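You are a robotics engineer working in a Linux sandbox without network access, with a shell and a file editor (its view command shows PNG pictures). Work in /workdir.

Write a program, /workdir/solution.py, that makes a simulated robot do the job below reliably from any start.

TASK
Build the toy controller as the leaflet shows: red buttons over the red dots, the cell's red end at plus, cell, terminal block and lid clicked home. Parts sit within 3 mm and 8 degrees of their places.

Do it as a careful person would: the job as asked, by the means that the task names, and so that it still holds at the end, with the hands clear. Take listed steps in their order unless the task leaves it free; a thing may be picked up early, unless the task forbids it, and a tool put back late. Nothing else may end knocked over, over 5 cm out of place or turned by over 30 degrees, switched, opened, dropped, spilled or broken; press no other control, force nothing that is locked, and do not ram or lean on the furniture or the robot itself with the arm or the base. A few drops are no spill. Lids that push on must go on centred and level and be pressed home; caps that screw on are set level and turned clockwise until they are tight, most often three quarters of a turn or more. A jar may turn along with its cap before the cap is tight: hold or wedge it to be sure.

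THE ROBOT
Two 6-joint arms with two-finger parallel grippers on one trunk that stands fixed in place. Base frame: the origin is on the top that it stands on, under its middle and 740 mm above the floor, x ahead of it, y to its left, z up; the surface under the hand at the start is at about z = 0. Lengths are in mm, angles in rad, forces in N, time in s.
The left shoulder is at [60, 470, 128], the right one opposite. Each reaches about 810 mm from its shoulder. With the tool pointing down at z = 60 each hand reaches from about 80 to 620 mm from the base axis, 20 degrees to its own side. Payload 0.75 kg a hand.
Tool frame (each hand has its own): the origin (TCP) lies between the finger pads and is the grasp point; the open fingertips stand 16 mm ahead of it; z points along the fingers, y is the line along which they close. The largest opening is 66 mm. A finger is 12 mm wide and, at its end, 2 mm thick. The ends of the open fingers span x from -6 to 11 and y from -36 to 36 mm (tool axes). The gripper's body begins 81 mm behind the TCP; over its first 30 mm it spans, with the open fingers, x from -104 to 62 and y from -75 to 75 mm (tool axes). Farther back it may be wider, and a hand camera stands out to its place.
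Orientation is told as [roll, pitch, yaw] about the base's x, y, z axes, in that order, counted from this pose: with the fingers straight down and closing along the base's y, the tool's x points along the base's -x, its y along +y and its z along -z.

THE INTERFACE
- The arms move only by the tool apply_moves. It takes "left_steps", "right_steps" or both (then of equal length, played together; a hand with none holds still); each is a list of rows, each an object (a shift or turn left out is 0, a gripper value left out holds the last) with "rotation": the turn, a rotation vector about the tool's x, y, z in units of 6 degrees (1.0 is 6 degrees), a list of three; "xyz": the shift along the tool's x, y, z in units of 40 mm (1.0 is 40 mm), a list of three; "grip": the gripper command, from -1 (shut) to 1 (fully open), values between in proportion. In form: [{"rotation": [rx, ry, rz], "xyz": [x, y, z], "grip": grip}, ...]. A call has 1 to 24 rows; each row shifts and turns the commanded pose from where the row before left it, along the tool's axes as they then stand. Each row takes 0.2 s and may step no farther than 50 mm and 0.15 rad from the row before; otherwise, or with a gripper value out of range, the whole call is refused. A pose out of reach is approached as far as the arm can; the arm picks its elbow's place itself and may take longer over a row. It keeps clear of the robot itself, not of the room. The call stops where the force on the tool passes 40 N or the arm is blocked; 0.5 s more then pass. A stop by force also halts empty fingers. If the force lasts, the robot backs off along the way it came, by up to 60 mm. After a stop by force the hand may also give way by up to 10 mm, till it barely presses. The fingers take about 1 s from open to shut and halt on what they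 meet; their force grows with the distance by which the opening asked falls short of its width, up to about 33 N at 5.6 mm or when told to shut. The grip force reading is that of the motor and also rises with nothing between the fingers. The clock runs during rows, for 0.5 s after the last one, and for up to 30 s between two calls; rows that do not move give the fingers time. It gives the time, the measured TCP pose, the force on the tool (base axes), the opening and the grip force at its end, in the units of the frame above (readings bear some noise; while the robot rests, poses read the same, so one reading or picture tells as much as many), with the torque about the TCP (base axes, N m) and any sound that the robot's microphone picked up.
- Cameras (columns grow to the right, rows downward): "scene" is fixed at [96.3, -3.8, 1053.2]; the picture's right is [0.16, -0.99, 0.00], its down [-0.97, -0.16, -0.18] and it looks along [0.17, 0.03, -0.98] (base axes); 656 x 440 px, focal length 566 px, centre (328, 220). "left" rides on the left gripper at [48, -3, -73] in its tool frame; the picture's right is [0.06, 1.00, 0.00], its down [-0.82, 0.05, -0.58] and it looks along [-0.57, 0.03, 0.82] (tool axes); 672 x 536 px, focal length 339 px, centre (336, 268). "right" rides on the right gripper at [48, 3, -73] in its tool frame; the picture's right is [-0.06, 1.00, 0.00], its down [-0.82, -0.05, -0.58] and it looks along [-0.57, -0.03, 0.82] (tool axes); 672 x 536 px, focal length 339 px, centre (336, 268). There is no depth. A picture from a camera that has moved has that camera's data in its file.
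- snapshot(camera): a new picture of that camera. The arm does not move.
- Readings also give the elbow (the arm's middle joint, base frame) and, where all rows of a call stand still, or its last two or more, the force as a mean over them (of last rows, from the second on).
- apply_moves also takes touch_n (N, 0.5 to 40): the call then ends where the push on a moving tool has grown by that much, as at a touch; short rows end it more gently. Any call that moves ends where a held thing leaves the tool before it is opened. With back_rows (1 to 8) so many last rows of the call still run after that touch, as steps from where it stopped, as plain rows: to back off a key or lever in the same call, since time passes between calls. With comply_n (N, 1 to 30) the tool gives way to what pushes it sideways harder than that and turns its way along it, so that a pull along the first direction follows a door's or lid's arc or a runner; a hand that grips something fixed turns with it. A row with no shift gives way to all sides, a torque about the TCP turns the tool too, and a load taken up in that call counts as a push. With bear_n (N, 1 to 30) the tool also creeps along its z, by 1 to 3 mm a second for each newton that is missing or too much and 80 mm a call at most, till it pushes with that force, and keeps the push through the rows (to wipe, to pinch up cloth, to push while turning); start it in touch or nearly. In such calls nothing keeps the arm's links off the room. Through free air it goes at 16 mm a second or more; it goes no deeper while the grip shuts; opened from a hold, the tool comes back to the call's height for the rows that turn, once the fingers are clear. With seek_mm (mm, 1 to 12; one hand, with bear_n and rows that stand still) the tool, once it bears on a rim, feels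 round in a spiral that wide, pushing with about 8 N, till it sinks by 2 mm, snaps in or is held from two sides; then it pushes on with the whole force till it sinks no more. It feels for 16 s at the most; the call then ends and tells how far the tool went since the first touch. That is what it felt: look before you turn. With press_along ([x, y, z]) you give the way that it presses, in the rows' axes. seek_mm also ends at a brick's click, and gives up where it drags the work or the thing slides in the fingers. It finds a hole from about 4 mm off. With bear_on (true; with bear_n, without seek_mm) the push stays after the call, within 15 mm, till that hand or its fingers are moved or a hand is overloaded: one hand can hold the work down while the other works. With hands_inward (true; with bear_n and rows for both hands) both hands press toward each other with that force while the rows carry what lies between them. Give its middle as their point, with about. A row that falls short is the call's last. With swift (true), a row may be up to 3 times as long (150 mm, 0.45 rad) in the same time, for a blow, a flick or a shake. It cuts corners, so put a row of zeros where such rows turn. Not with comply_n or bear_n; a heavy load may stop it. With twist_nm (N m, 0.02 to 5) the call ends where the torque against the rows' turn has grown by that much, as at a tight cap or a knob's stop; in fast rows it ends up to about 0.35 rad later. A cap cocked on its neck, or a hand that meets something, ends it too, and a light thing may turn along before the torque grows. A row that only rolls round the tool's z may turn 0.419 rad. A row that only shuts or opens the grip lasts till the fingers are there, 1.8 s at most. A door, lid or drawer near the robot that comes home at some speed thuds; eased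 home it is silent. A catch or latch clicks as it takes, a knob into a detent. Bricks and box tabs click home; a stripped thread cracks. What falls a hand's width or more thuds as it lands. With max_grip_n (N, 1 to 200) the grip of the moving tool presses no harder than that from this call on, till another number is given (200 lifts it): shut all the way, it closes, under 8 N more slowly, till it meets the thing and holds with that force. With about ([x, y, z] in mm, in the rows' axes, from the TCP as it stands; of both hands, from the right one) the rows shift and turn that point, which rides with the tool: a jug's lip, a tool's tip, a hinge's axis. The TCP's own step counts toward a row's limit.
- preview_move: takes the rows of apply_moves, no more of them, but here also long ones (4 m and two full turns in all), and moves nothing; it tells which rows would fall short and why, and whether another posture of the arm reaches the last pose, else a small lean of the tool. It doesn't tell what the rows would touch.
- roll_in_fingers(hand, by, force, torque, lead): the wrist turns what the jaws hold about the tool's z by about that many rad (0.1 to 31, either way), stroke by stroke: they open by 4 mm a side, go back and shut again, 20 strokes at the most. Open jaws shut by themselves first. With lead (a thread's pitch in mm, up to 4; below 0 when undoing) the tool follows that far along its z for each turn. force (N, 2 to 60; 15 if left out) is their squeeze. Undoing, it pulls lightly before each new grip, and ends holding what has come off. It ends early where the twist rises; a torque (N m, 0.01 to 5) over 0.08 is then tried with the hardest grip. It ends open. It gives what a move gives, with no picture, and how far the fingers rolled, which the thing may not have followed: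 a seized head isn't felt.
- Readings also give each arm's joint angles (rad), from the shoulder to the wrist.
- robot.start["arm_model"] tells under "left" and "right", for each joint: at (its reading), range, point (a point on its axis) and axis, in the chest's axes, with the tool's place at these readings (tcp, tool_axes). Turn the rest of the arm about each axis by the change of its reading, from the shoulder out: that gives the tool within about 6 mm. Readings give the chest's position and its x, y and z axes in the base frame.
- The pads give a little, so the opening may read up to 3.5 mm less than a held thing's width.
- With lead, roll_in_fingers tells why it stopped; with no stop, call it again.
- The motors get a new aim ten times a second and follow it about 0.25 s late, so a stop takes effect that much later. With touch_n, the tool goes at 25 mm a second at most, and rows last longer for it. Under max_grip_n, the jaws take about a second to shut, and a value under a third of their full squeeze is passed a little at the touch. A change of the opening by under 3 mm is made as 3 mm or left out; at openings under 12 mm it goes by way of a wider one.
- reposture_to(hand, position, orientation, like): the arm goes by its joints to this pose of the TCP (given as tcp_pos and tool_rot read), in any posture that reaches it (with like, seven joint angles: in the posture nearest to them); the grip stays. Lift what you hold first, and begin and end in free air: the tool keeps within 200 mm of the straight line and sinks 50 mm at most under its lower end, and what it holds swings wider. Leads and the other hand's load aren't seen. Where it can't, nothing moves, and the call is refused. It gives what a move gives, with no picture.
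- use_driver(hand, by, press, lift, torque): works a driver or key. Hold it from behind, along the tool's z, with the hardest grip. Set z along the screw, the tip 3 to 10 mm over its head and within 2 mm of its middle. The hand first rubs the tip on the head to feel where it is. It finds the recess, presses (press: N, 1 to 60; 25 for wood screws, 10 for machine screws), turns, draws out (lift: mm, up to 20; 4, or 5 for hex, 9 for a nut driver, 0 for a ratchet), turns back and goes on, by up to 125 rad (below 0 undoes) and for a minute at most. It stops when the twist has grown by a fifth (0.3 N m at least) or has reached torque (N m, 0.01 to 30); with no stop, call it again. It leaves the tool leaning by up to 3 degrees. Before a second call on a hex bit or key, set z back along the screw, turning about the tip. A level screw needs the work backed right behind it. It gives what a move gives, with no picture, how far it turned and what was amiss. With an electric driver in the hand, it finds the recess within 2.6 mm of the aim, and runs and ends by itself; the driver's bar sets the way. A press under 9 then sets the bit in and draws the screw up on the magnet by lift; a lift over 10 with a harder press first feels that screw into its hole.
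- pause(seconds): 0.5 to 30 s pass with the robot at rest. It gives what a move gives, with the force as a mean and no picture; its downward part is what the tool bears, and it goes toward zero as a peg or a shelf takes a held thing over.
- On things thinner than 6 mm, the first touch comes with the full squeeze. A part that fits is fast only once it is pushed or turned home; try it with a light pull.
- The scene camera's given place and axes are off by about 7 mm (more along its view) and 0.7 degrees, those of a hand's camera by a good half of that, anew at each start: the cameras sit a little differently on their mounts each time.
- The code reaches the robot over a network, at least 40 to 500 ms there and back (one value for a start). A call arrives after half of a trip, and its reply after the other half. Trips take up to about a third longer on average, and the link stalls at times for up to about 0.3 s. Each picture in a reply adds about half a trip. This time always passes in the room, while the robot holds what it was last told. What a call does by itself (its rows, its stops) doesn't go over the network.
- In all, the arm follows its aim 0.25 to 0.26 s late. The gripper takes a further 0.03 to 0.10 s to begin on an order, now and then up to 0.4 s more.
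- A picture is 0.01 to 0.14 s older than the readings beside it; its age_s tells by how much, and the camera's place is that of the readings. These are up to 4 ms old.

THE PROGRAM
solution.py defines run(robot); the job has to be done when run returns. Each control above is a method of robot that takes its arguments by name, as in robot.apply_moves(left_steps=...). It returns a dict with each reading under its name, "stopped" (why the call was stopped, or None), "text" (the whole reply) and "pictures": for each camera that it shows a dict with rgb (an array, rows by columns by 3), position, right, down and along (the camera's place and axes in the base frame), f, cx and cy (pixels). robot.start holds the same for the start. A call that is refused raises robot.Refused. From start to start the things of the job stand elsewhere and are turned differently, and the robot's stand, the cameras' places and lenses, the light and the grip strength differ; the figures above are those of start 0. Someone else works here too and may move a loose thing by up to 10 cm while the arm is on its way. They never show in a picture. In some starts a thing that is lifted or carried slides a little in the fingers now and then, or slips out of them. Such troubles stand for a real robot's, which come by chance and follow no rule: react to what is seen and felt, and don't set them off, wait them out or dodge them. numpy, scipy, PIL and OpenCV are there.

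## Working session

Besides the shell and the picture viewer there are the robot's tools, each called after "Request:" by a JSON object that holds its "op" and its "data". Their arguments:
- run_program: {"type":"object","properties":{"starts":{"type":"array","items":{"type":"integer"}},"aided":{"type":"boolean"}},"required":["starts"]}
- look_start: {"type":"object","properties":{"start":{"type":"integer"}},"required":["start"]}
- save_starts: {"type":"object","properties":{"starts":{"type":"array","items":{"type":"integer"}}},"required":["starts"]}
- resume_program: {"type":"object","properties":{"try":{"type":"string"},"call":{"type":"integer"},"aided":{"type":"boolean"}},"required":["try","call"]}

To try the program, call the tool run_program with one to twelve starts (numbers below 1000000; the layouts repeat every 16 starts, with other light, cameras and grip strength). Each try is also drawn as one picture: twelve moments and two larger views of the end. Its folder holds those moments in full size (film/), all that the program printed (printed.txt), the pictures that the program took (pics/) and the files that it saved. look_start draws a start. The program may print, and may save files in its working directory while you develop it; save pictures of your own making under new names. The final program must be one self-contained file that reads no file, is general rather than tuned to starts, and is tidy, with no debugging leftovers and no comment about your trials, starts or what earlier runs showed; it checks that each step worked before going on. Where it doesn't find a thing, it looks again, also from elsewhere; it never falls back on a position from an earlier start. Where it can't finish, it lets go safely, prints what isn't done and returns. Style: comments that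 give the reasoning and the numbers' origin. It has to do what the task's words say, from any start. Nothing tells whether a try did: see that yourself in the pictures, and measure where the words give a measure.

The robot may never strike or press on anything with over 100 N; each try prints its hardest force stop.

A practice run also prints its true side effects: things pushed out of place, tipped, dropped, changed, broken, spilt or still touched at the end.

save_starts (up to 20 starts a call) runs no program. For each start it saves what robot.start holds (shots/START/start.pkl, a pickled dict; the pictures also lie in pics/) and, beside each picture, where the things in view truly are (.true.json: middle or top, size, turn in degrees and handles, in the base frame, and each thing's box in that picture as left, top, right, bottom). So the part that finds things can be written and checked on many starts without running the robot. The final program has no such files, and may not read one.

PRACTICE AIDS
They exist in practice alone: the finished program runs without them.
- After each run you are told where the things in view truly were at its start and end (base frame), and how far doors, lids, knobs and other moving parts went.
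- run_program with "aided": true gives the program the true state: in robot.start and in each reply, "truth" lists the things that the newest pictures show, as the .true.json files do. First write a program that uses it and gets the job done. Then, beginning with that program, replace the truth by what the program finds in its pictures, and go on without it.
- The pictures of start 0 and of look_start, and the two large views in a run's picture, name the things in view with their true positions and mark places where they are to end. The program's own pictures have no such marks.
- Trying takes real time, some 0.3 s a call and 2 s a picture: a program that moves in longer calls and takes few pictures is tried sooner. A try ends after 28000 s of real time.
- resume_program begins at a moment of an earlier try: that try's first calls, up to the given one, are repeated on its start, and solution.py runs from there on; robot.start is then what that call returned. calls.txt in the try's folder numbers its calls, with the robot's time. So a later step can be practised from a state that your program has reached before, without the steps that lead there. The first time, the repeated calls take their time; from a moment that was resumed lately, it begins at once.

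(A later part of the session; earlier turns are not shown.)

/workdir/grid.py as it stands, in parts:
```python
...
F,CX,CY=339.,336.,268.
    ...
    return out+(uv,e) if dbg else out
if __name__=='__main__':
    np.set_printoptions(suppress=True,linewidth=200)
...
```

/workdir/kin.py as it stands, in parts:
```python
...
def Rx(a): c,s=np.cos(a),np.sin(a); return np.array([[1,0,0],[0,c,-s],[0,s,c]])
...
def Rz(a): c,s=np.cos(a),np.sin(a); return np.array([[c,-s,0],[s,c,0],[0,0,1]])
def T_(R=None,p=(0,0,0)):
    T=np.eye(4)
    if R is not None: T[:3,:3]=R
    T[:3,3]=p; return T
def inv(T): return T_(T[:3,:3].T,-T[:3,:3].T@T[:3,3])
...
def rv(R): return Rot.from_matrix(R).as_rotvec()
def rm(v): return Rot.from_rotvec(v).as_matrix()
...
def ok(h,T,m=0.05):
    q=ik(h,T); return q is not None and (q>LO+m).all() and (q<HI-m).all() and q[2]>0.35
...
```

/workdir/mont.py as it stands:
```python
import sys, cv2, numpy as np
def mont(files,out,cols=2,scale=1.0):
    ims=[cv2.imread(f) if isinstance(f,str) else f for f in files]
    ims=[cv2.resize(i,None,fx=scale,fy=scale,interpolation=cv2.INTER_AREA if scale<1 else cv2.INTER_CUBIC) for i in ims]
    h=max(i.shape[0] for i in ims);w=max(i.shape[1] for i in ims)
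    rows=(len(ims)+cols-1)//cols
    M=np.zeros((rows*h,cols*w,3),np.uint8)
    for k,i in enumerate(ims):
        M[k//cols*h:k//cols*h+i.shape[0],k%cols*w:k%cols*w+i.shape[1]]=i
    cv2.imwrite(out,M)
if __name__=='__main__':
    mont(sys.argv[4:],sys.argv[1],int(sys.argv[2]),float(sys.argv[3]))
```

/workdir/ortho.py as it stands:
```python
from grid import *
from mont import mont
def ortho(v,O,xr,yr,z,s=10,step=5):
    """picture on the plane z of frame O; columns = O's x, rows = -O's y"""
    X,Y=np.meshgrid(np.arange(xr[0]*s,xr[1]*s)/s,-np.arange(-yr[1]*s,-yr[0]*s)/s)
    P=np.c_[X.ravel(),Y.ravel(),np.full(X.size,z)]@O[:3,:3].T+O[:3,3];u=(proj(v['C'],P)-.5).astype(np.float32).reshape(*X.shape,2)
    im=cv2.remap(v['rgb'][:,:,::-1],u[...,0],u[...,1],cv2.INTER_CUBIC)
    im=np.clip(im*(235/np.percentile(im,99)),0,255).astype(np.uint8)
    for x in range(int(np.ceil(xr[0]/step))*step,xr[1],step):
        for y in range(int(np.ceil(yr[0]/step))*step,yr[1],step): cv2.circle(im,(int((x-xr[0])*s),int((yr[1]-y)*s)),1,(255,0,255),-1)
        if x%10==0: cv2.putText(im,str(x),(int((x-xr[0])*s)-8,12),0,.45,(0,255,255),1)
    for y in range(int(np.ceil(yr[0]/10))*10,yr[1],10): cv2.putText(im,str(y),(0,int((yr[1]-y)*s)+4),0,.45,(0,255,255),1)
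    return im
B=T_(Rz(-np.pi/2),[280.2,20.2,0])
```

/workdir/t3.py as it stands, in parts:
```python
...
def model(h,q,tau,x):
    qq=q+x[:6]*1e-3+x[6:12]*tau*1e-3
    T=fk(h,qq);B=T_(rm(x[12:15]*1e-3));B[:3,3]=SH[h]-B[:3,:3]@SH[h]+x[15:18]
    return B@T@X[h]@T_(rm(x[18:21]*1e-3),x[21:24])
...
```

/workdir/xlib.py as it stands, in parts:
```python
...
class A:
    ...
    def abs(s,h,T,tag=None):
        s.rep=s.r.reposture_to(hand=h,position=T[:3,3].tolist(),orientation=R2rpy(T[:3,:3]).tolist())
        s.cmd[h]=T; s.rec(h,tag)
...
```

View /workdir/v/a.png

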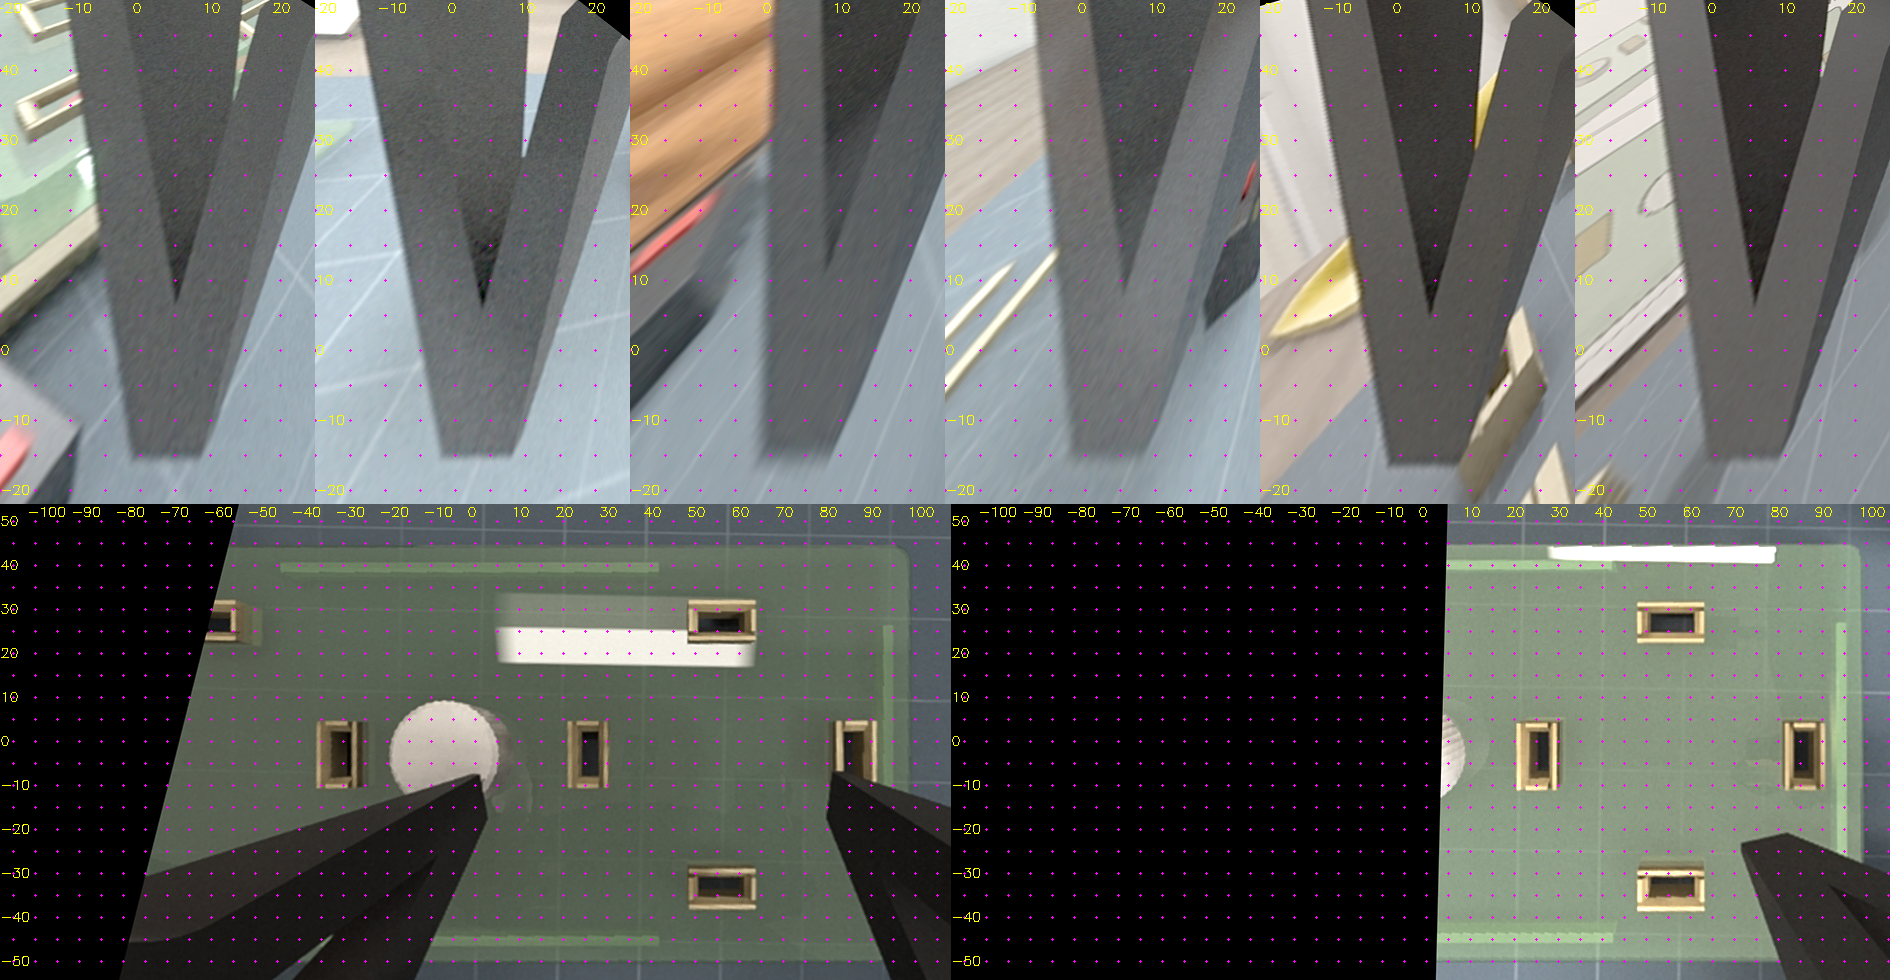

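```bash
cd /workdir
cat > rc.py <<'E'
from grid import *
from scipy.spatial import ConvexHull
def hull_faces(points,mat):
    pts=np.array(points,float);H=ConvexHull(pts);out=[]
    for eq in np.unique(H.equations.round(5)+0.,axis=0):
        v=pts[np.abs(pts@eq[:3]+eq[3])<2e-3];c=v.mean(0);a=v[0]-c;b=np.cross(eq[:3],a)
        out.append((v[np.argsort(np.arctan2((v-c)@b,(v-c)@a))],eq[:3],mat))
    return out
def box(mat,x,y,z): return hull_faces([(a,b,c) for a in x for b in y for c in z],mat)
def pm(h,c=0): return (c-h,c+h)
def disc(c,r,axis,n=16):
    t=np.arange(n)*2*np.pi/n;return np.array(c,float)+np.roll(np.c_[0*t,r*np.cos(t),r*np.sin(t)],axis,1)
def rod(mat,c,r,axis,ends,n=16): return hull_faces(np.vstack([disc(np.array(c)+np.eye(3)[axis]*e,r,axis,n) for e in ends]),mat)
def moved(faces,T): return [(v@T[:3,:3].T+T[:3,3],T[:3,:3]@n,m) for v,n,m in faces]
def frame(hx,hy,wall,z0,z1,lead,drop,mat='wood'):
    out=[]
    for k in range(4):
        a,b=(hx+wall,hy) if k%2==0 else (hy+wall,hx)
        sec=[(b,z0),(b+wall,z0),(b+wall,z1),(b+lead,z1),(b,z1-drop)]
        out+=moved(hull_faces([(s*a,y,z) for s in(-1,1) for y,z in sec],mat),T_(Rz(k*np.pi/2)))
    return out
class Model:
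    def __init__(s,faces):
        s.faces=faces;n=max(len(f[0]) for f in faces)
        s.verts=np.array([np.vstack([f[0]]+[f[0][-1:]]*(n-len(f[0]))) for f in faces])
        s.normals=np.array([f[1] for f in faces]);s.offsets=(s.normals*s.verts[:,0]).sum(1)
        keys=[(f[2],*np.round(f[1]*2.2).astype(int)) for f in faces];s.shades=sorted(set(keys))
        s.shade=np.array([s.shades.index(k) for k in keys]);s.mat=[k[0] for k in s.shades]
def render(model,M,roi,ss=1):
    x0,y0,x1,y1=roi
    X=((np.arange((x1-x0)*ss)+.5)/ss+x0-CX).astype(np.float32)/F;Y=((np.arange((y1-y0)*ss)+.5)/ss+y0-CY).astype(np.float32)/F
    lab=np.zeros((len(Y),len(X)),np.uint8);near=np.zeros(lab.shape,np.float32)
    P=model.verts@M[:3,:3].T+M[:3,3];n=model.normals@M[:3,:3].T;d=model.offsets+n@M[:3,3]
    front=np.nonzero((d<0)&(P[...,2].min(1)>5))[0];P=P[front];uv=P[...,:2]/P[...,2:]
    E=np.cross(np.roll(P,-1,1),P).astype(np.float32);pl=(n[front]/d[front,None]).astype(np.float32)
    E[...,0]=np.where(np.abs(E[...,0])<1e-6,1e-6,E[...,0]);E[...,2]+=1e-3
    xs=np.searchsorted(X,[uv[...,0].min(1),uv[...,0].max(1)]);ys=np.searchsorted(Y,[uv[...,1].min(1),uv[...,1].max(1)])
    for i in np.nonzero((xs[1]>xs[0])&(ys[1]>ys[0]))[0]:
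        sx,sy=slice(*xs[:,i]),slice(*ys[:,i]);x,y,e=X[sx],Y[sy,None],E[i]
        cut=-(y*e[:,1]+e[:,2])/e[:,0];left=e[:,0]>0
        w=pl[i,0]*x+(pl[i,1]*y+pl[i,2])
        m=(x>=cut[:,left].max(1,initial=-9)[:,None])&(x<=cut[:,~left].min(1,initial=9)[:,None])&(w>near[sy,sx])
        np.copyto(near[sy,sx],w,where=m);lab[sy,sx][m]=model.shade[front[i]]+1
    return lab,near
def roi_of(model,M,margin):
    P=model.verts.reshape(-1,3)@M[:3,:3].T+M[:3,3];P=P[P[:,2]>5]
    if not len(P): return None
    uv=P[:,:2]/P[:,2:]*F+[CX,CY];a=np.maximum(uv.min(0)-margin,0).astype(int);b=np.minimum(uv.max(0)+margin,[2*CX,2*CY]).astype(int)
    return (*a,*b) if (b-a).min()>8 else None
def blur(a,s): return cv2.GaussianBlur(a,(0,0),s,borderType=cv2.BORDER_REPLICATE) if s>0 else a
def synth(model,M,img,valid,extra,roi=None,sharp=.75,ss=3):
    roi=roi or roi_of(model,M,8+3*extra);x0,y0,x1,y1=roi
    lab,near=render(model,M,roi,ss);size=(x1-x0,y1-y0);raw=img[y0:y1,x0:x1];ok=valid[y0:y1,x0:x1]
    ids=np.nonzero(np.bincount(lab.ravel())[1:])[0]+1;s=np.hypot(sharp,extra)
    A=np.stack([blur(cv2.resize((lab==k).astype(np.float32),size,interpolation=cv2.INTER_AREA),s) for k in ids],-1);alpha=A.sum(-1)
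    body=cv2.resize((lab>0).astype(np.float32),size,interpolation=cv2.INTER_AREA)
    out=((blur(body,.6*s+.4)<.03)&ok).astype(np.float32)
    B=(blur(raw*out[...,None],2.5)+.02*blur(raw*out[...,None],8))/(blur(out,2.5)+.02*blur(out,8)+1e-9)[...,None]
    I=blur(raw,extra);use=(alpha>.02)&(blur(ok.astype(np.float32),s)>.97)
    Y=(I-(1-alpha)[...,None]*B)[use];Au=A[use];w=np.ones(len(Y),np.float32)
    mean=Y.sum(0)/Au.sum()
    for _ in range(2):
        Aw=Au*w[:,None];c=np.linalg.solve(Aw.T@Au+.3*np.eye(len(ids)),Aw.T@Y+.3*mean).astype(np.float32)
        e=((Y-Au@c)**2).sum(1);w=1/(1+e/(4*np.median(e)+1))
    S=A@c+(1-alpha)[...,None]*B
    return dict(S=S,I=I,use=use,near=near[ss//2::ss,ss//2::ss],roi=roi,c=c,ids=ids,alpha=alpha,B=B)
def normal_eq(model,pose,C,img,valid,extra):
    M=inv(C)@pose;o=synth(model,M,img,valid,extra);S,I=o['S'],o['I']
    k=int(2*np.hypot(1,extra))*2+1;near=cv2.dilate(o['near'],np.ones((k,k),np.uint8))
    gx,gy=(cv2.Sobel(S,-1,a,1-a,ksize=1)/2 for a in(1,0));g2=(gx*gx+gy*gy).sum(-1)
    m=o['use']&(near>0)&(g2>.5);v,u=np.nonzero(m);gx,gy,r,iz=gx[m],gy[m],(I-S)[m],near[m]
    x=(u+.5+o['roi'][0]-CX)/F;y=(v+.5+o['roi'][1]-CY)/F;one=np.ones_like(x)
    arm=(np.c_[x,y,one]/iz[:,None]-M[:3,3])@C[:3,:3].T
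    du=np.c_[one,0*x,-x]@C[:3,:3].T*(F*iz)[:,None];dv=np.c_[0*x,one,-y]@C[:3,:3].T*(F*iz)[:,None]
    Ju=np.c_[du,np.cross(arm,du)];Jv=np.c_[dv,np.cross(arm,dv)]
    e=(r*r).sum(1);var=np.median(e)+.05*g2[m]+2;w=1/(var+e/3)
    J=(gx[...,None]*Ju[:,None]+gy[...,None]*Jv[:,None]).reshape(-1,6);W=np.repeat(w,3)/(6*(1+extra**2))
    return (J.T*W)@J,-(J.T*W)@r.ravel(),o
def fit(model,pose,views,sigma,blurs=(2,2,1,1,0,0,0),prior=None):
    prior=pose if prior is None else prior;L=np.diag(1/np.array(sigma,float)**2)
    for b in blurs:
        H=L.copy();g=L@np.r_[prior[:3,3]-pose[:3,3],rv(prior[:3,:3]@pose[:3,:3].T)]
        for C,img,valid in views:
            a,c,_=normal_eq(model,pose,C,img,valid,b);H+=a;g+=c
        x=np.linalg.solve(H,g)*1.2;pose=T_(rm(x[3:])@pose[:3,:3],pose[:3,3]+x[:3])
    return pose,np.linalg.inv(H)
def fingers_dark(rgb,op=66):
    m=np.zeros(rgb.shape[:2],np.uint8)
    for P in([(0,290),(232,185),(240,250),(140,536),(0,536)],[(672,290),(435,190),(430,250),(540,536),(672,536)]): cv2.fillPoly(m,[np.array(P)],1)
    return m==0
def show(o,s=3):
    im=np.hstack([o['I'],o['S'],128+(o['I']-o['S'])*2*o['use'][...,None]]);return cv2.resize(np.clip(im,0,255).astype(np.uint8)[...,::-1],None,fx=s,fy=s,interpolation=cv2.INTER_CUBIC)
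E
cat > dims.py <<'E'
from rc import *
from mont import mont
import sys
np.set_printoptions(suppress=True,linewidth=200,precision=2)
V=pickle.load(open('V0.pkl','rb'))
def switch(p):
    f=box('black',pm(p['L']/2),pm(p['W']/2),(0,p['H']))+box('red',pm(p['bl']/2,p['bx']),pm(p['bw']/2),(p['H']-1,p['bz']))
    for x in(-1,0,1): f+=box('metal',pm(p['tw']/2,p['tx']+x*p['tp']),pm(p['W']/2+.3),(p['t0'],p['t1']))
    f+=rod('brass',(p['rx'],0,p['rz']),1.5,1,pm(p['W']/2+.05),10)+rod('brass',(-p['rx'],0,p['rz2']),1.5,1,pm(p['W']/2+.05),10)
    return f
def term(p):
    f=box('green',pm(p['L']/2),pm(p['W']/2),(0,p['H']))
    for x in(-1.5,-.5,.5,1.5): f+=box('metal',pm(p['hw']/2,x*p['p']),(-p['W']/2-.05,0),(p['h0'],p['h1']))+rod('metal',(x*p['p'],p['sy'],0),p['sr'],2,(3,p['H']+.1),10)
    return f
def pad(p): return box('wood',pm(p['L']/2),pm(p['W']/2),(p['z'],p['H']))+box('wood2',pm(p['l']/2),pm(p['w']/2),(0,p['z']+1))
def cell(p): return rod('blue',(0,0,0),p['r'],0,(-p['L']/2,p['x']),24)+rod('red',(0,0,0),p['r'],0,(p['x'],p['L']/2),24)
def base(p):
    f=[]
    for s in(-1,1):
        for k in range(4):
            T=T_(Rz(k*np.pi/2),[s*p['c'],0,0])
            f+=moved(frame(p['hx'],p['hy'],p['wall'],p['z0'],p['z1'],p['lead'],p['drop']),T@T_(None,[p['o'],0,0]))+moved(rod('red',(p['dot'],0,0),p['dr'],2,(p['z0']-1,p['z0']+.1)),T)
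        f+=box('wood',pm(p['rl']),pm(p['rw']/2,p['cy']+s*p['ry']),(p['z0'],p['rz']))
        f+=box('red' if s>0 else 'black',(s*p['b0'],s*p['b1']),pm(p['bw'],p['cy']),(p['z0'],p['bz']))
        f+=hull_faces([(s*x,p['cy']+y,z) for y in pm(p['bw']) for x,z in((p['m0'],p['z0']),(p['b0'],p['z0']),(p['b0'],p['bz']),(p['m1'],p['bz']),(p['m0'],p['mz']))],'metal')
    f+=box('white',pm(3.5,p['px']),pm(1,p['cy']),(p['bz']-1,p['bz']+.2))+box('white',pm(1,p['px']),pm(3.5,p['cy']),(p['bz']-1,p['bz']+.2))+box('white',pm(3.3,-p['px']),pm(1.6,p['cy']+2.4),(p['bz']-1,p['bz']+.2))
    return f+moved(frame(p['thx'],p['thy'],p['twall'],p['z0'],p['tz'],p['lead'],p['drop']),T_(None,[0,p['ty'],0]))
def lid(p):
    f=rod('white',(0,0,0),p['kr'],2,(p['z0'],p['kz']),24)
    for s in(-1,1):
        for k in range(4): f+=moved(frame(p['hy'],p['hx'],p['wall'],p['z0'],p['z1'],p['lead'],p['drop']),T_(Rz(k*np.pi/2),[s*p['c'],0,0])@T_(None,[p['o'],0,0]))
    return f
def stand(p): return frame(p['hx'],p['hy'],p['wall'],0,p['z1'],p['lead'],p['drop'])
def view(k): return V[k]['C'],V[k]['rgb'].astype(np.float32),fingers_dark(V[k]['rgb'])
def fitdims(fn,p,groups,sigma,free=None,its=5,per=.15,blurs=(3,3,3,2,2,2,1,1,0,0),sc=3,cols=2):
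    free=free or list(p);p=dict(p);m=Model(fn(p));items=[]
    for pose,ks in groups:
        pose,_=fit(m,pose,[view(k) for k in ks],sigma,blurs);print(pose[:3,3],np.degrees(Rot.from_matrix(pose[:3,:3]).as_euler('xyz')))
        items+=[[pose,pose,view(k)] for k in ks]
    p0=dict(p)
    for it in range(its):
        m=Model(fn(p));ms=[[Model(fn({**p,k:p[k]+d})) for d in(.15,-.15)] for k in free];H=np.eye(len(free))*1.;g=np.array([p0[k]-p[k] for k in free]);os=[];cost=0
        for i,(pose,pr,v) in enumerate(items):
            pose,_=fit(m,pose,[v],[per]*3+[.003]*3,(0,0),pr);items[i][0]=pose;M=inv(v[0])@pose
            o=synth(m,M,v[1],v[2],0);os.append(o);u=o['use'];r=(o['I']-o['S'])[u];e=(r*r).sum(1);w=np.repeat(1/(np.median(e)*3+e/3+2),3)/6;cost+=e.mean()**.5
            J=np.array([((synth(a,M,v[1],v[2],0,o['roi'])['S']-synth(b,M,v[1],v[2],0,o['roi'])['S'])[u]/.3).ravel() for a,b in ms]).T
            H+=(J.T*w)@J;g+=(J.T*w)@r.ravel()
        x=np.linalg.solve(H,g)*1.4
        for k,d in zip(free,x):p[k]+=np.clip(d,-1,1)
        print(round(cost/len(items),2),{k:round(float(p[k]),2) for k in free})
    mont([show(o,sc) for o in os],'v/a.png',cols);return p
G=[2,2,.2,.003,.003,.2]
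def at(x,y,z,yaw,R=np.eye(3)): return T_(Rz(np.radians(yaw))@R,[x,y,z])
if __name__=='__main__':
    M0=T_(Rz(-.0196),[-8.2,3.3,0]);M1=T_(Rz(-.0004),[-.4,2.1,0]);G=[5,5,.2,.003,.003,.2]
    w=sys.argv[1]
    if w=='switch': fitdims(switch,dict(L=28,W=10,H=16,bl=5,bw=5,bx=7.5,bz=19,tw=3.2,tx=1.5,tp=6,t0=.5,t1=4,rx=11,rz=13,rz2=3),[(M0@at(303,322,11,154),(12,13,14)),(M0@at(313,376,5,166,Rx(-np.pi/2))@T_(None,[0,0,-9.5]),(9,10))],G,sc=2.2)
    if w=='term': fitdims(term,dict(L=22,W=11,H=15,p=5,hw=3.2,h0=4,h1=8,sy=0,sr=2),[(M0@at(265,172,16.5,105,Rx(-np.pi/2))@T_(None,[0,0,-7.5]),(15,16,17,18))],G)
    if w=='pad': fitdims(pad,dict(L=22,W=13,H=20,z=11,l=10,w=4),[(at(287,-191,11,-69),(31,32,33)),(at(360,-152,11,-145),(34,35,36))],G)
    if w=='cell': fitdims(cell,dict(r=7,L=50,x=15),[(M0@at(348,211,18,20),(19,20))],G,sc=1.5)
    if w=='base': fitdims(base,dict(c=58,hx=14.4,hy=5.4,wall=1.4,z0=3,z1=9.5,lead=1,drop=1.5,o=22.5,dot=30,dr=3,rl=28,rw=2,cy=-24,ry=8.4,rz=9,b0=28,b1=37,bw=7,bz=17,m0=25.4,m1=27,mz=14,px=32.5,thx=11.4,thy=5.9,twall=1.6,tz=9,ty=24),[(at(280.2,20.2,11,-90),(1,2,4,6,30,37,38))],G,its=3,blurs=(1,1,0),sc=1,cols=1,per=.3)
    if w=='lid': fitdims(lid,dict(c=58,o=30,kr=11,kz=22,z0=6.5,z1=9,hx=5.4,hy=2.4,wall=2,lead=1.2,drop=1.5),[(at(425,19,11,-89),(7,8,25,26,27,28))],G,sc=.8,cols=1,its=4)
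E
time python3 dims.py switch
```

```text
[299.23 317.7   11.49] [ -0.09   0.   150.37]
[314.25 382.9    4.42] [-89.91   0.01 165.94]
37.04 {'L': 27.34, 'W': 9.61, 'H': 15.62, 'bl': 5.36, 'bw': 4.92, 'bx': 7.61, 'bz': 19.11, 'tw': 3.81, 'tx': 1.51, 'tp': 6.03, 't0': 0.32, 't1': 3.63, 'rx': 11.11, 'rz': 13.05, 'rz2': 2.93}
35.6 {'L': 26.75, 'W': 9.22, 'H': 15.23, 'bl': 5.69, 'bw': 4.79, 'bx': 7.73, 'bz': 18.99, 'tw': 4.54, 'tx': 1.55, 'tp': 6.03, 't0': 0.23, 't1': 3.22, 'rx': 11.16, 'rz': 13.18, 'rz2': 2.87}
34.34 {'L': 26.13, 'W': 8.95, 'H': 14.96, 'bl': 5.65, 'bw': 4.57, 'bx': 7.83, 'bz': 18.85, 'tw': 5.08, 'tx': 1.58, 'tp': 6.04, 't0': 0.24, 't1': 2.88, 'rx': 11.22, 'rz': 13.24, 'rz2': 2.81}
33.44 {'L': 25.6, 'W': 8.78, 'H': 14.78, 'bl': 5.47, 'bw': 4.37, 'bx': 7.91, 'bz': 18.67, 'tw': 5.55, 'tx': 1.56, 'tp': 6.04, 't0': 0.31, 't1': 2.65, 'rx': 11.29, 'rz': 13.23, 'rz2': 2.75}
32.96 {'L': 25.22, 'W': 8.68, 'H': 14.66, 'bl': 5.44, 'bw': 4.08, 'bx': 7.97, 'bz': 18.41, 'tw': 6.06, 'tx': 1.62, 'tp': 6.04, 't0': 0.15, 't1': 2.54, 'rx': 11.43, 'rz': 13.21, 'rz2': 2.68}
real	0m5.034s
user	0m4.995s
sys	0m0.160s
```

View /workdir/v/a.png

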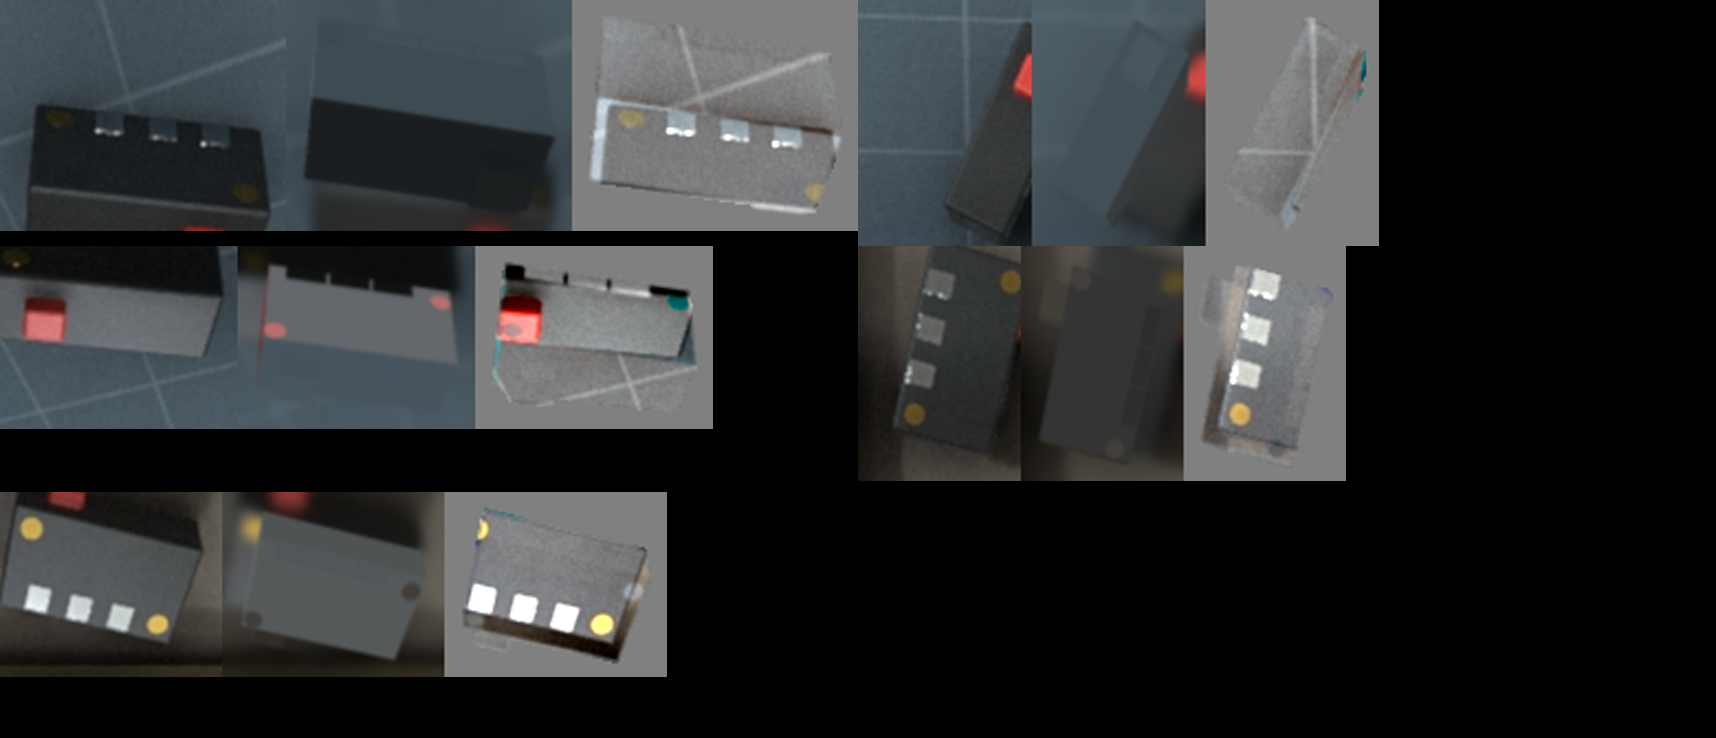

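```bash
cd /workdir; sed -i 's/M0=T_(Rz(-.0196),\[-8.2,3.3,0\])/M0=T_(Rz(-.01),[-3.5,8.5,0])/; s/at(313,376,5,166,Rx(-np.pi\/2))/at(313,376,5,166,Rx(np.pi\/2))/' dims.py; for w in switch term pad; do python3 dims.py $w | (head -2; tail -1); cp v/a.png v/$w.png; done; python3 - <<'E'
import cv2,numpy as np
I=[cv2.imread(f'/workdir/v/{w}.png') for w in('switch','term','pad')]
I=[cv2.resize(i,None,fx=1300/i.shape[1],fy=1300/i.shape[1],interpolation=cv2.INTER_AREA) for i in I];cv2.imwrite('/workdir/v/a.png',np.vstack([i[:,:1300] for i in I]))
E
```

```text
[300.41 327.32  10.91] [ -1.25  -0.47 153.46]
[308.21 372.39   4.6 ] [ 89.37  -0.12 165.33]
[269.42 179.1   16.34] [-89.81  -0.2  104.7 ]
22.53 {'L': 21.89, 'W': 10.86, 'H': 14.89, 'p': 5.04, 'hw': 3.23, 'h0': 4.25, 'h1': 8.44, 'sy': 0.07, 'sr': 2.08}
[ 287.16 -186.89   11.22] [  0.15   0.08 -68.88]
[ 359.16 -147.73   10.98] [  -0.07   -0.35 -144.93]Traceback (most recent call last):
  File "/workdir/dims.py", line 59, in <module>
    if w=='pad': fitdims(pad,dict(L=22,W=13,H=20,z=11,l=10,w=4),[(at(287,-191,11,-69),(31,32,33)),(at(360,-152,11,-145),(34,35,36))],G)
                 ~~~~~~~^^^^^^^^^^^^^^^^^^^^^^^^^^^^^^^^^^^^^^^^^^^^^^^^^^^^^^^^^^^^^^^^^^^^^^^^^^^^^^^^^^^^^^^^^^^^^^^^^^^^^^^^^^^^^^^
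  File "/workdir/dims.py", line 47, in fitdims
    H+=(J.T*w)@J;g+=(J.T*w)@r.ravel()
                 ^^^^^^^^^^^^^^^^^^^^
numpy._core._exceptions._UFuncOutputCastingError: Cannot cast ufunc 'add' output from dtype('float64') to dtype('int64') with casting rule 'same_kind'
```

View /workdir/v/a.png

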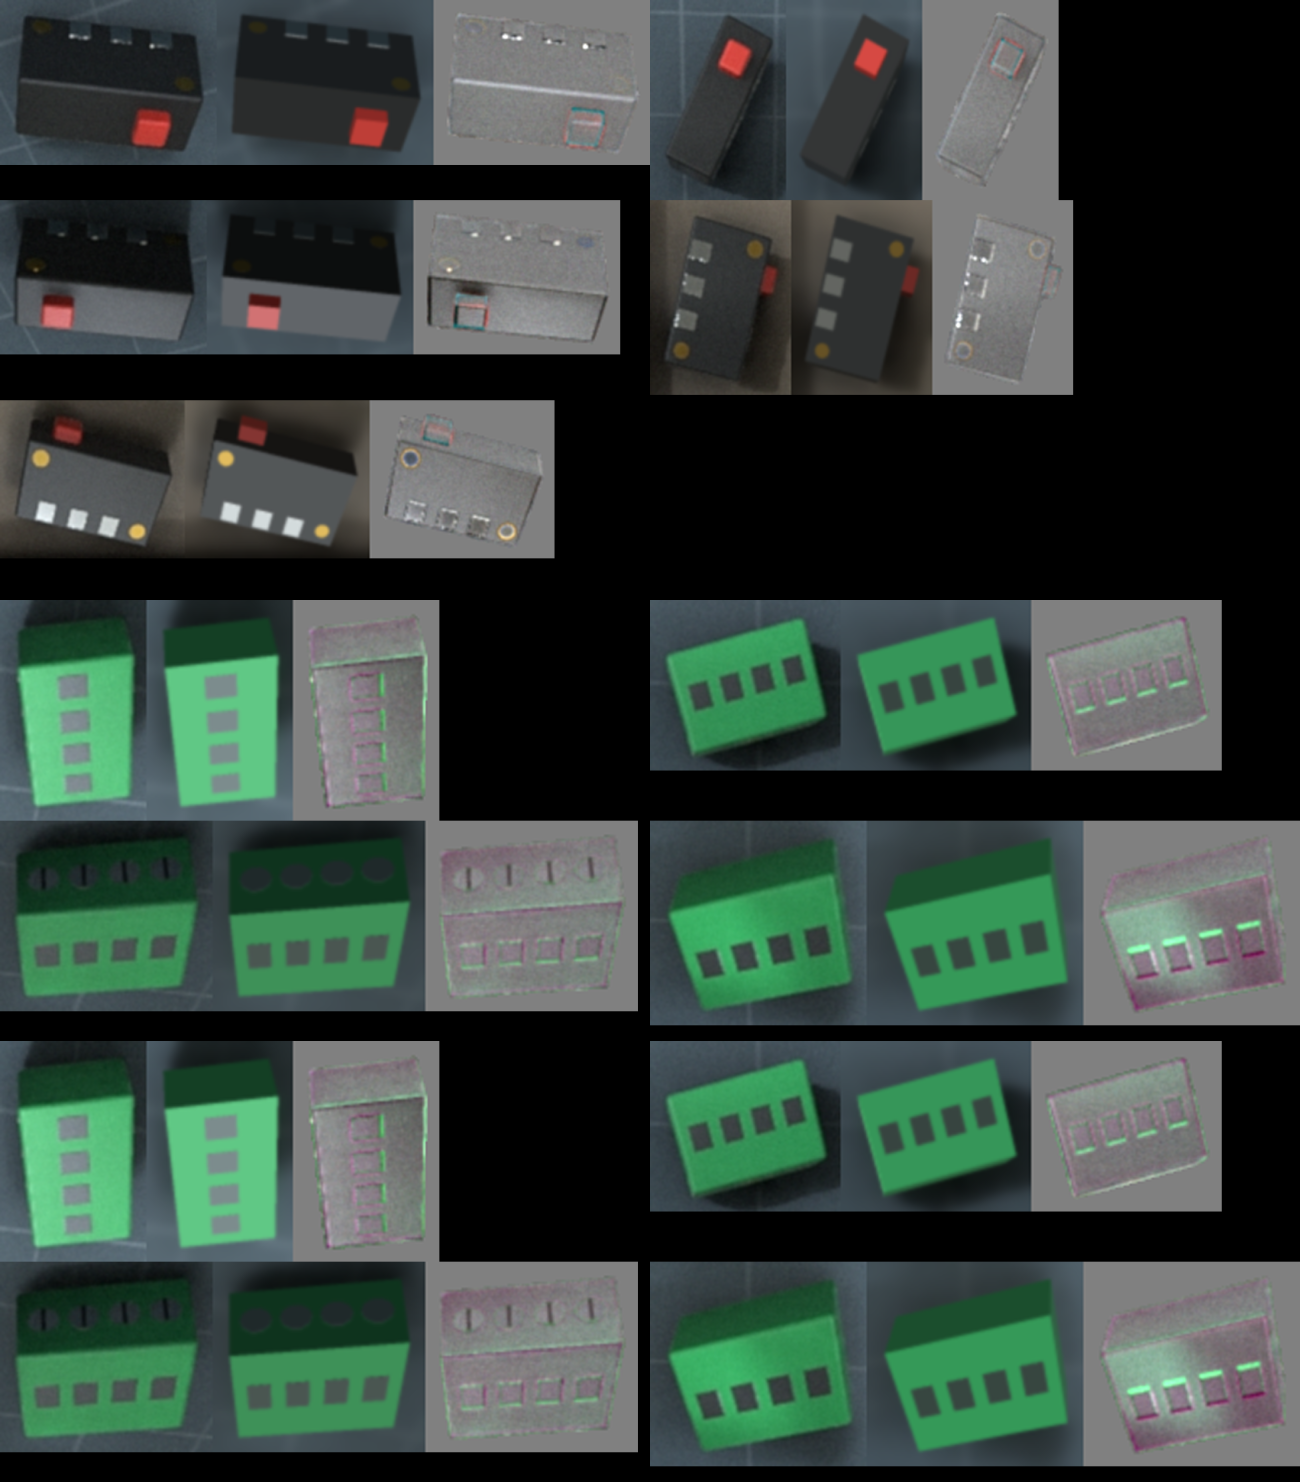

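```bash
cd /workdir; sed -i 's/g=np.array(\[p0\[k\]-p\[k\] for k in free\])/g=np.array([p0[k]-p[k] for k in free],float)/; s/(-p\[.W.\]\/2-.05,0)/(-p["W"]\/2-p["hp"],0)/; s/sy=0,sr=2)/sy=0,sr=2,hp=.3)/' dims.py; (for w in switch term pad cell lid; do python3 dims.py $w | tail -1; cp v/a.png v/$w.png; done; time python3 dims.py base; cp v/a.png v/base.png) 2>&1; python3 - <<'E'
import cv2,numpy as np
I=[cv2.imread(f'/workdir/v/{w}.png') for w in('pad','base')]
I[1]=I[1][:I[1].shape[0]*3//7]
I=[cv2.resize(i,None,fx=1600/i.shape[1],fy=1600/i.shape[1],interpolation=cv2.INTER_AREA) for i in I];I[0]=I[0][:I[0].shape[0]*2//3];cv2.imwrite('/workdir/v/a.png',np.vstack([i[:,:1600] for i in I]))
E
```

```text
13.07 {'L': 27.74, 'W': 9.61, 'H': 15.78, 'bl': 4.88, 'bw': 4.35, 'bx': 7.09, 'bz': 18.45, 'tw': 3.45, 'tx': 1.49, 'tp': 6.53, 't0': 0.49, 't1': 4.36, 'rx': 11.11, 'rz': 12.91, 'rz2': 2.98}
15.9 {'L': 21.76, 'W': 10.66, 'H': 14.69, 'p': 5.02, 'hw': 3.06, 'h0': 5.24, 'h1': 9.45, 'sy': 0.21, 'sr': 2.05, 'hp': 0.23}
14.6 {'L': 22.01, 'W': 12.99, 'H': 19.88, 'z': 12.03, 'l': 10.09, 'w': 2.57}
32.67 {'r': 7.06, 'L': 49.21, 'x': 14.83}
34.01 {'c': 58.05, 'o': 29.99, 'kr': 10.89, 'kz': 20.93, 'z0': 7.01, 'z1': 9.22, 'hx': 5.36, 'hy': 2.32, 'wall': 2.15, 'lead': 1.2, 'drop': 1.58}
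[280.02  20.34  10.96] [ -0.78   0.2  -90.02]
50.49 {'c': 57.95, 'hx': 14.3, 'hy': 5.36, 'wall': 1.67, 'z0': 3.37, 'z1': 9.37, 'lead': 1.02, 'drop': 1.45, 'o': 22.67, 'dot': 29.93, 'dr': 3.01, 'rl': 27.84, 'rw': 1.99, 'cy': -23.89, 'ry': 8.36, 'rz': 9.63, 'b0': 28.11, 'b1': 37.22, 'bw': 6.92, 'bz': 16.69, 'm0': 25.74, 'm1': 26.81, 'mz': 13.54, 'px': 32.57, 'thx': 11.33, 'thy': 5.86, 'twall': 1.87, 'tz': 8.8, 'ty': 23.94}
41.87 {'c': 57.9, 'hx': 14.19, 'hy': 5.27, 'wall': 1.98, 'z0': 3.66, 'z1': 9.34, 'lead': 1.03, 'drop': 1.55, 'o': 22.82, 'dot': 29.88, 'dr': 3.01, 'rl': 27.78, 'rw': 2.01, 'cy': -23.81, 'ry': 8.33, 'rz': 10.07, 'b0': 28.19, 'b1': 37.37, 'bw': 6.86, 'bz': 16.31, 'm0': 25.88, 'm1': 26.81, 'mz': 13.35, 'px': 32.71, 'thx': 11.25, 'thy': 5.78, 'twall': 2.09, 'tz': 8.59, 'ty': 23.92}
34.66 {'c': 57.88, 'hx': 14.16, 'hy': 5.21, 'wall': 2.15, 'z0': 3.78, 'z1': 9.36, 'lead': 1.02, 'drop': 1.63, 'o': 22.9, 'dot': 29.88, 'dr': 3.01, 'rl': 27.75, 'rw': 2.0, 'cy': -23.79, 'ry': 8.32, 'rz': 10.3, 'b0': 28.27, 'b1': 37.43, 'bw': 6.84, 'bz': 15.79, 'm0': 25.9, 'm1': 26.91, 'mz': 13.31, 'px': 32.84, 'thx': 11.24, 'thy': 5.75, 'twall': 2.14, 'tz': 8.43, 'ty': 23.94}

real	1m16.733s
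user	2m28.080s
sys	0m0.446s
```

View /workdir/v/a.png

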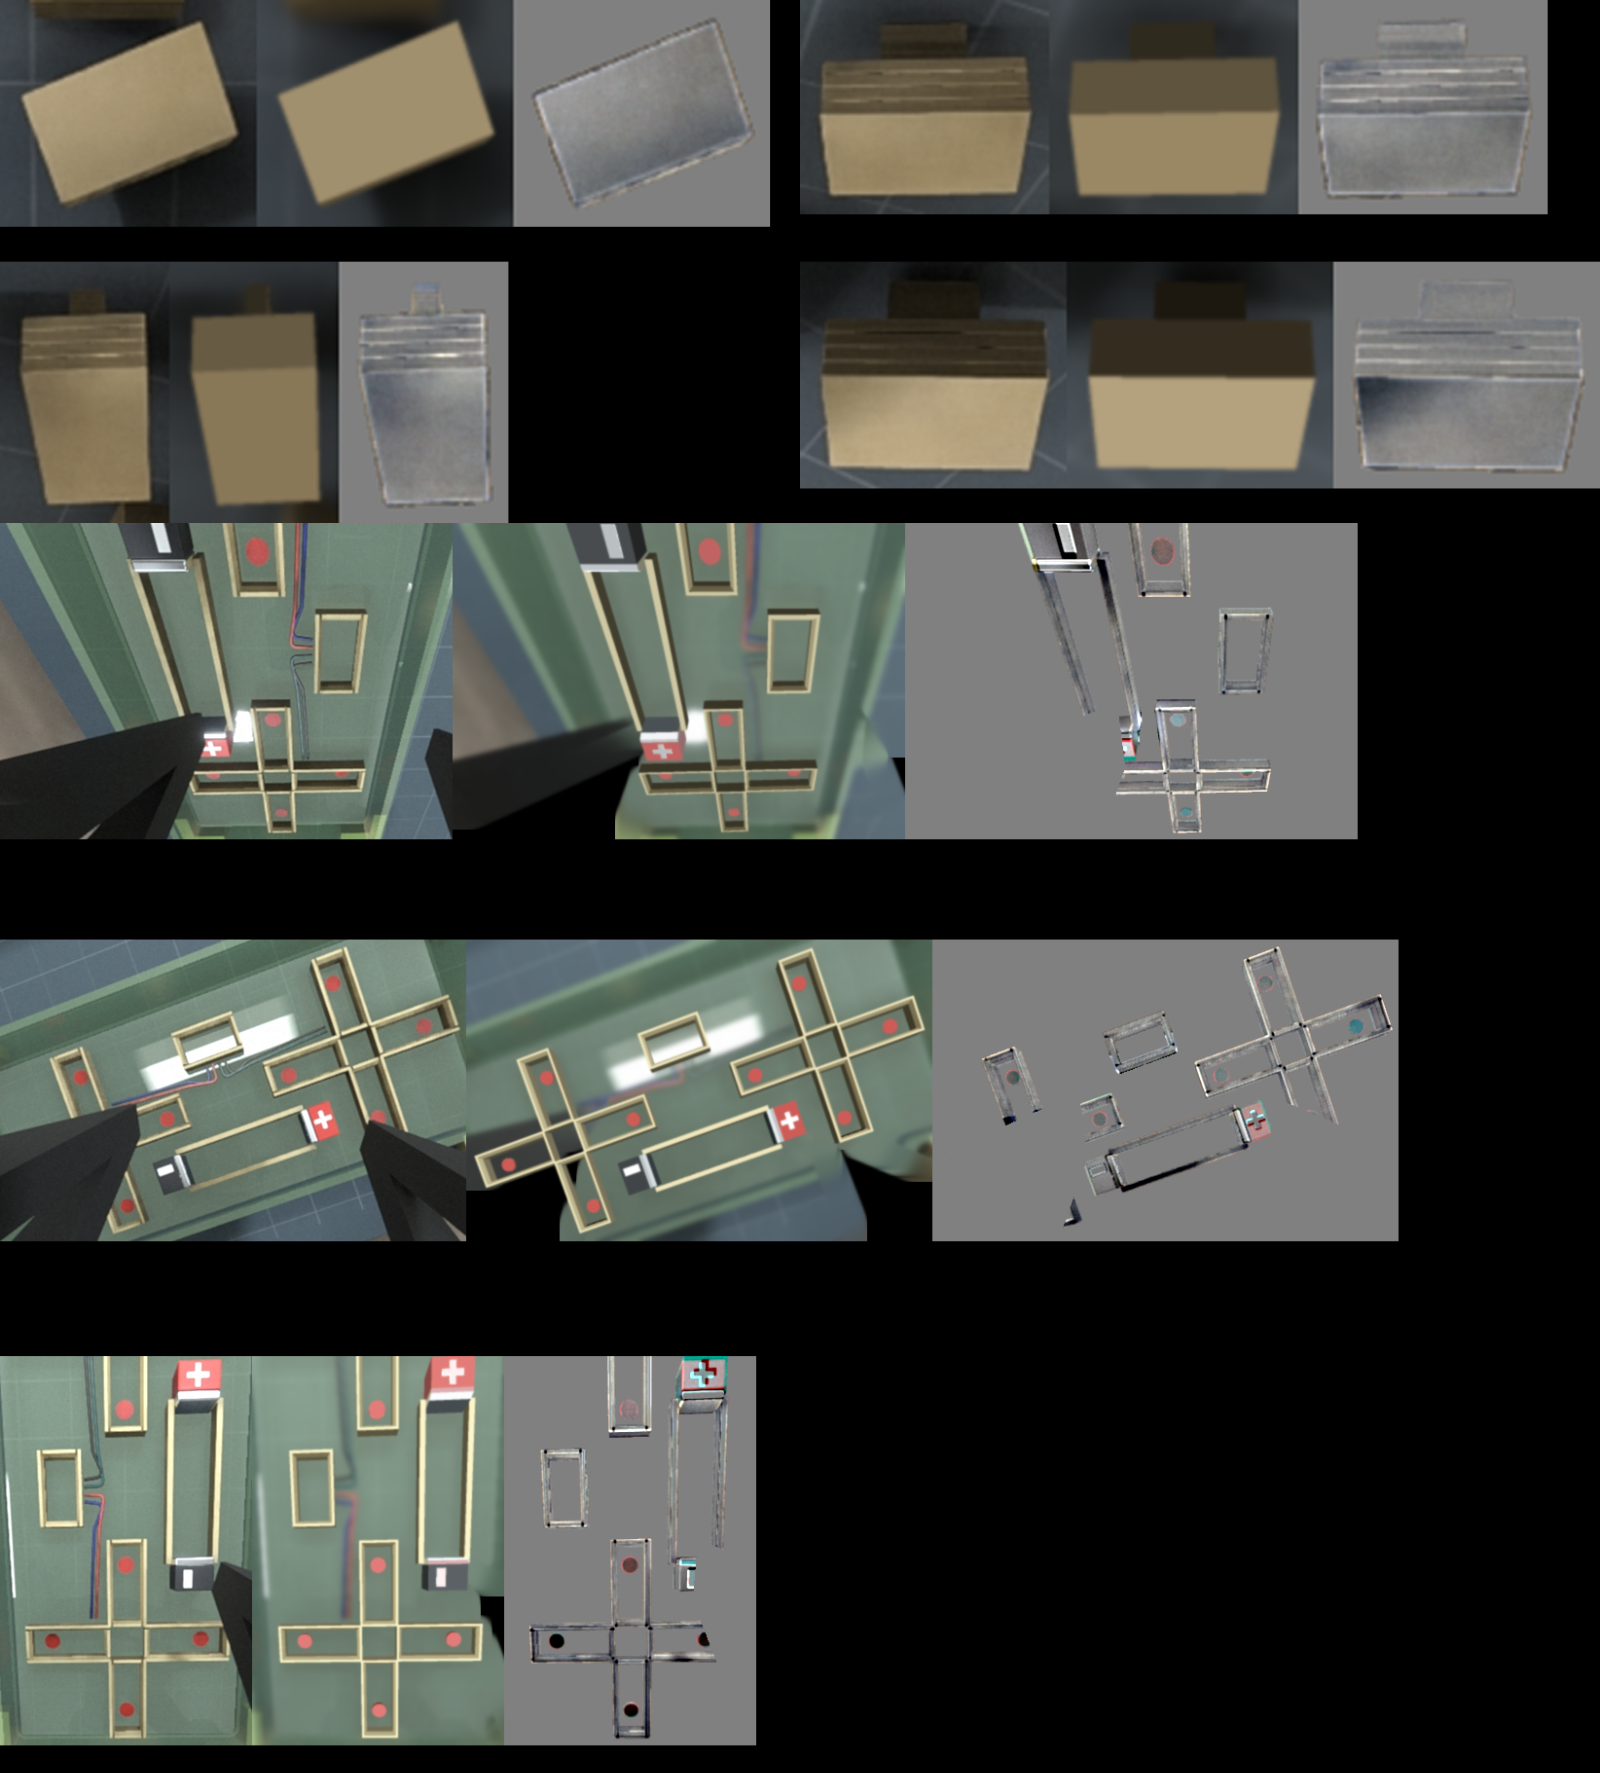

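```bash
cd /workdir; cat > t5.py <<'E'
import dims,rc,sys,io,contextlib
from dims import *
M0=T_(Rz(-.01),[-3.5,8.5,0]);G=[5,5,.2,.003,.003,.2]
for gam,sh in((1,.6),(1.6,.6),(2.2,.6),(1.6,.45),(1.6,.8)):
    dims.view=lambda k:(V[k]['C'],(120*(V[k]['rgb']/120.)**gam).astype(np.float32),fingers_dark(V[k]['rgb']))
    rc.synth.__defaults__=(None,sh,3);print(gam,sh)
    for f,p,g,fr in((switch,dict(L=28,W=10,H=16,bl=5,bw=4.5,bx=7,bz=18.5,tw=3.4,tx=1.5,tp=6.5,t0=.5,t1=4.4,rx=11,rz=13,rz2=3),[(at(300.4,327.3,11,153.5),(12,13,14)),(at(308.2,372.4,5,165.3,Rx(np.pi/2)),(9,10))],['L','W','H','bl','bw','bx','bz']),
       (pad,dict(L=22,W=13,H=20,z=12,l=10,w=4),[(at(287.2,-186.9,11,-69),(31,32,33)),(at(359.2,-147.7,11,-145),(34,35,36))],None)):
        s=io.StringIO()
        with contextlib.redirect_stdout(s): fitdims(f,p,g,G,fr,its=4,blurs=(1,1,0,0))
        print('  ',s.getvalue().split('\n')[-2])
E
python3 t5.py
```

```text
1 0.6
   13.42 {'L': 27.72, 'W': 9.67, 'H': 15.79, 'bl': 4.89, 'bw': 4.33, 'bx': 7.01, 'bz': 18.51}
   14.16 {'L': 22.01, 'W': 12.99, 'H': 19.94, 'z': 12.1, 'l': 10.07, 'w': 2.6}
1.6 0.6
   17.24 {'L': 27.82, 'W': 9.68, 'H': 15.85, 'bl': 4.84, 'bw': 4.33, 'bx': 7.01, 'bz': 18.52}
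   21.66 {'L': 21.97, 'W': 12.92, 'H': 19.94, 'z': 12.1, 'l': 10.07, 'w': 2.77}
2.2 0.6
   22.03 {'L': 27.9, 'W': 9.69, 'H': 15.92, 'bl': 4.82, 'bw': 4.32, 'bx': 7.03, 'bz': 18.48}
   30.72 {'L': 21.93, 'W': 12.91, 'H': 19.94, 'z': 12.12, 'l': 10.03, 'w': 3.06}
1.6 0.45
   18.96 {'L': 27.85, 'W': 9.76, 'H': 15.85, 'bl': 4.89, 'bw': 4.34, 'bx': 7.03, 'bz': 18.5}
   21.65 {'L': 21.98, 'W': 12.93, 'H': 19.97, 'z': 12.14, 'l': 10.02, 'w': 3.12}
1.6 0.8
   16.56 {'L': 27.8, 'W': 9.61, 'H': 15.87, 'bl': 4.84, 'bw': 4.31, 'bx': 7.02, 'bz': 18.51}
   22.51 {'L': 21.96, 'W': 12.92, 'H': 19.94, 'z': 12.09, 'l': 10.04, 'w': 2.58}
```

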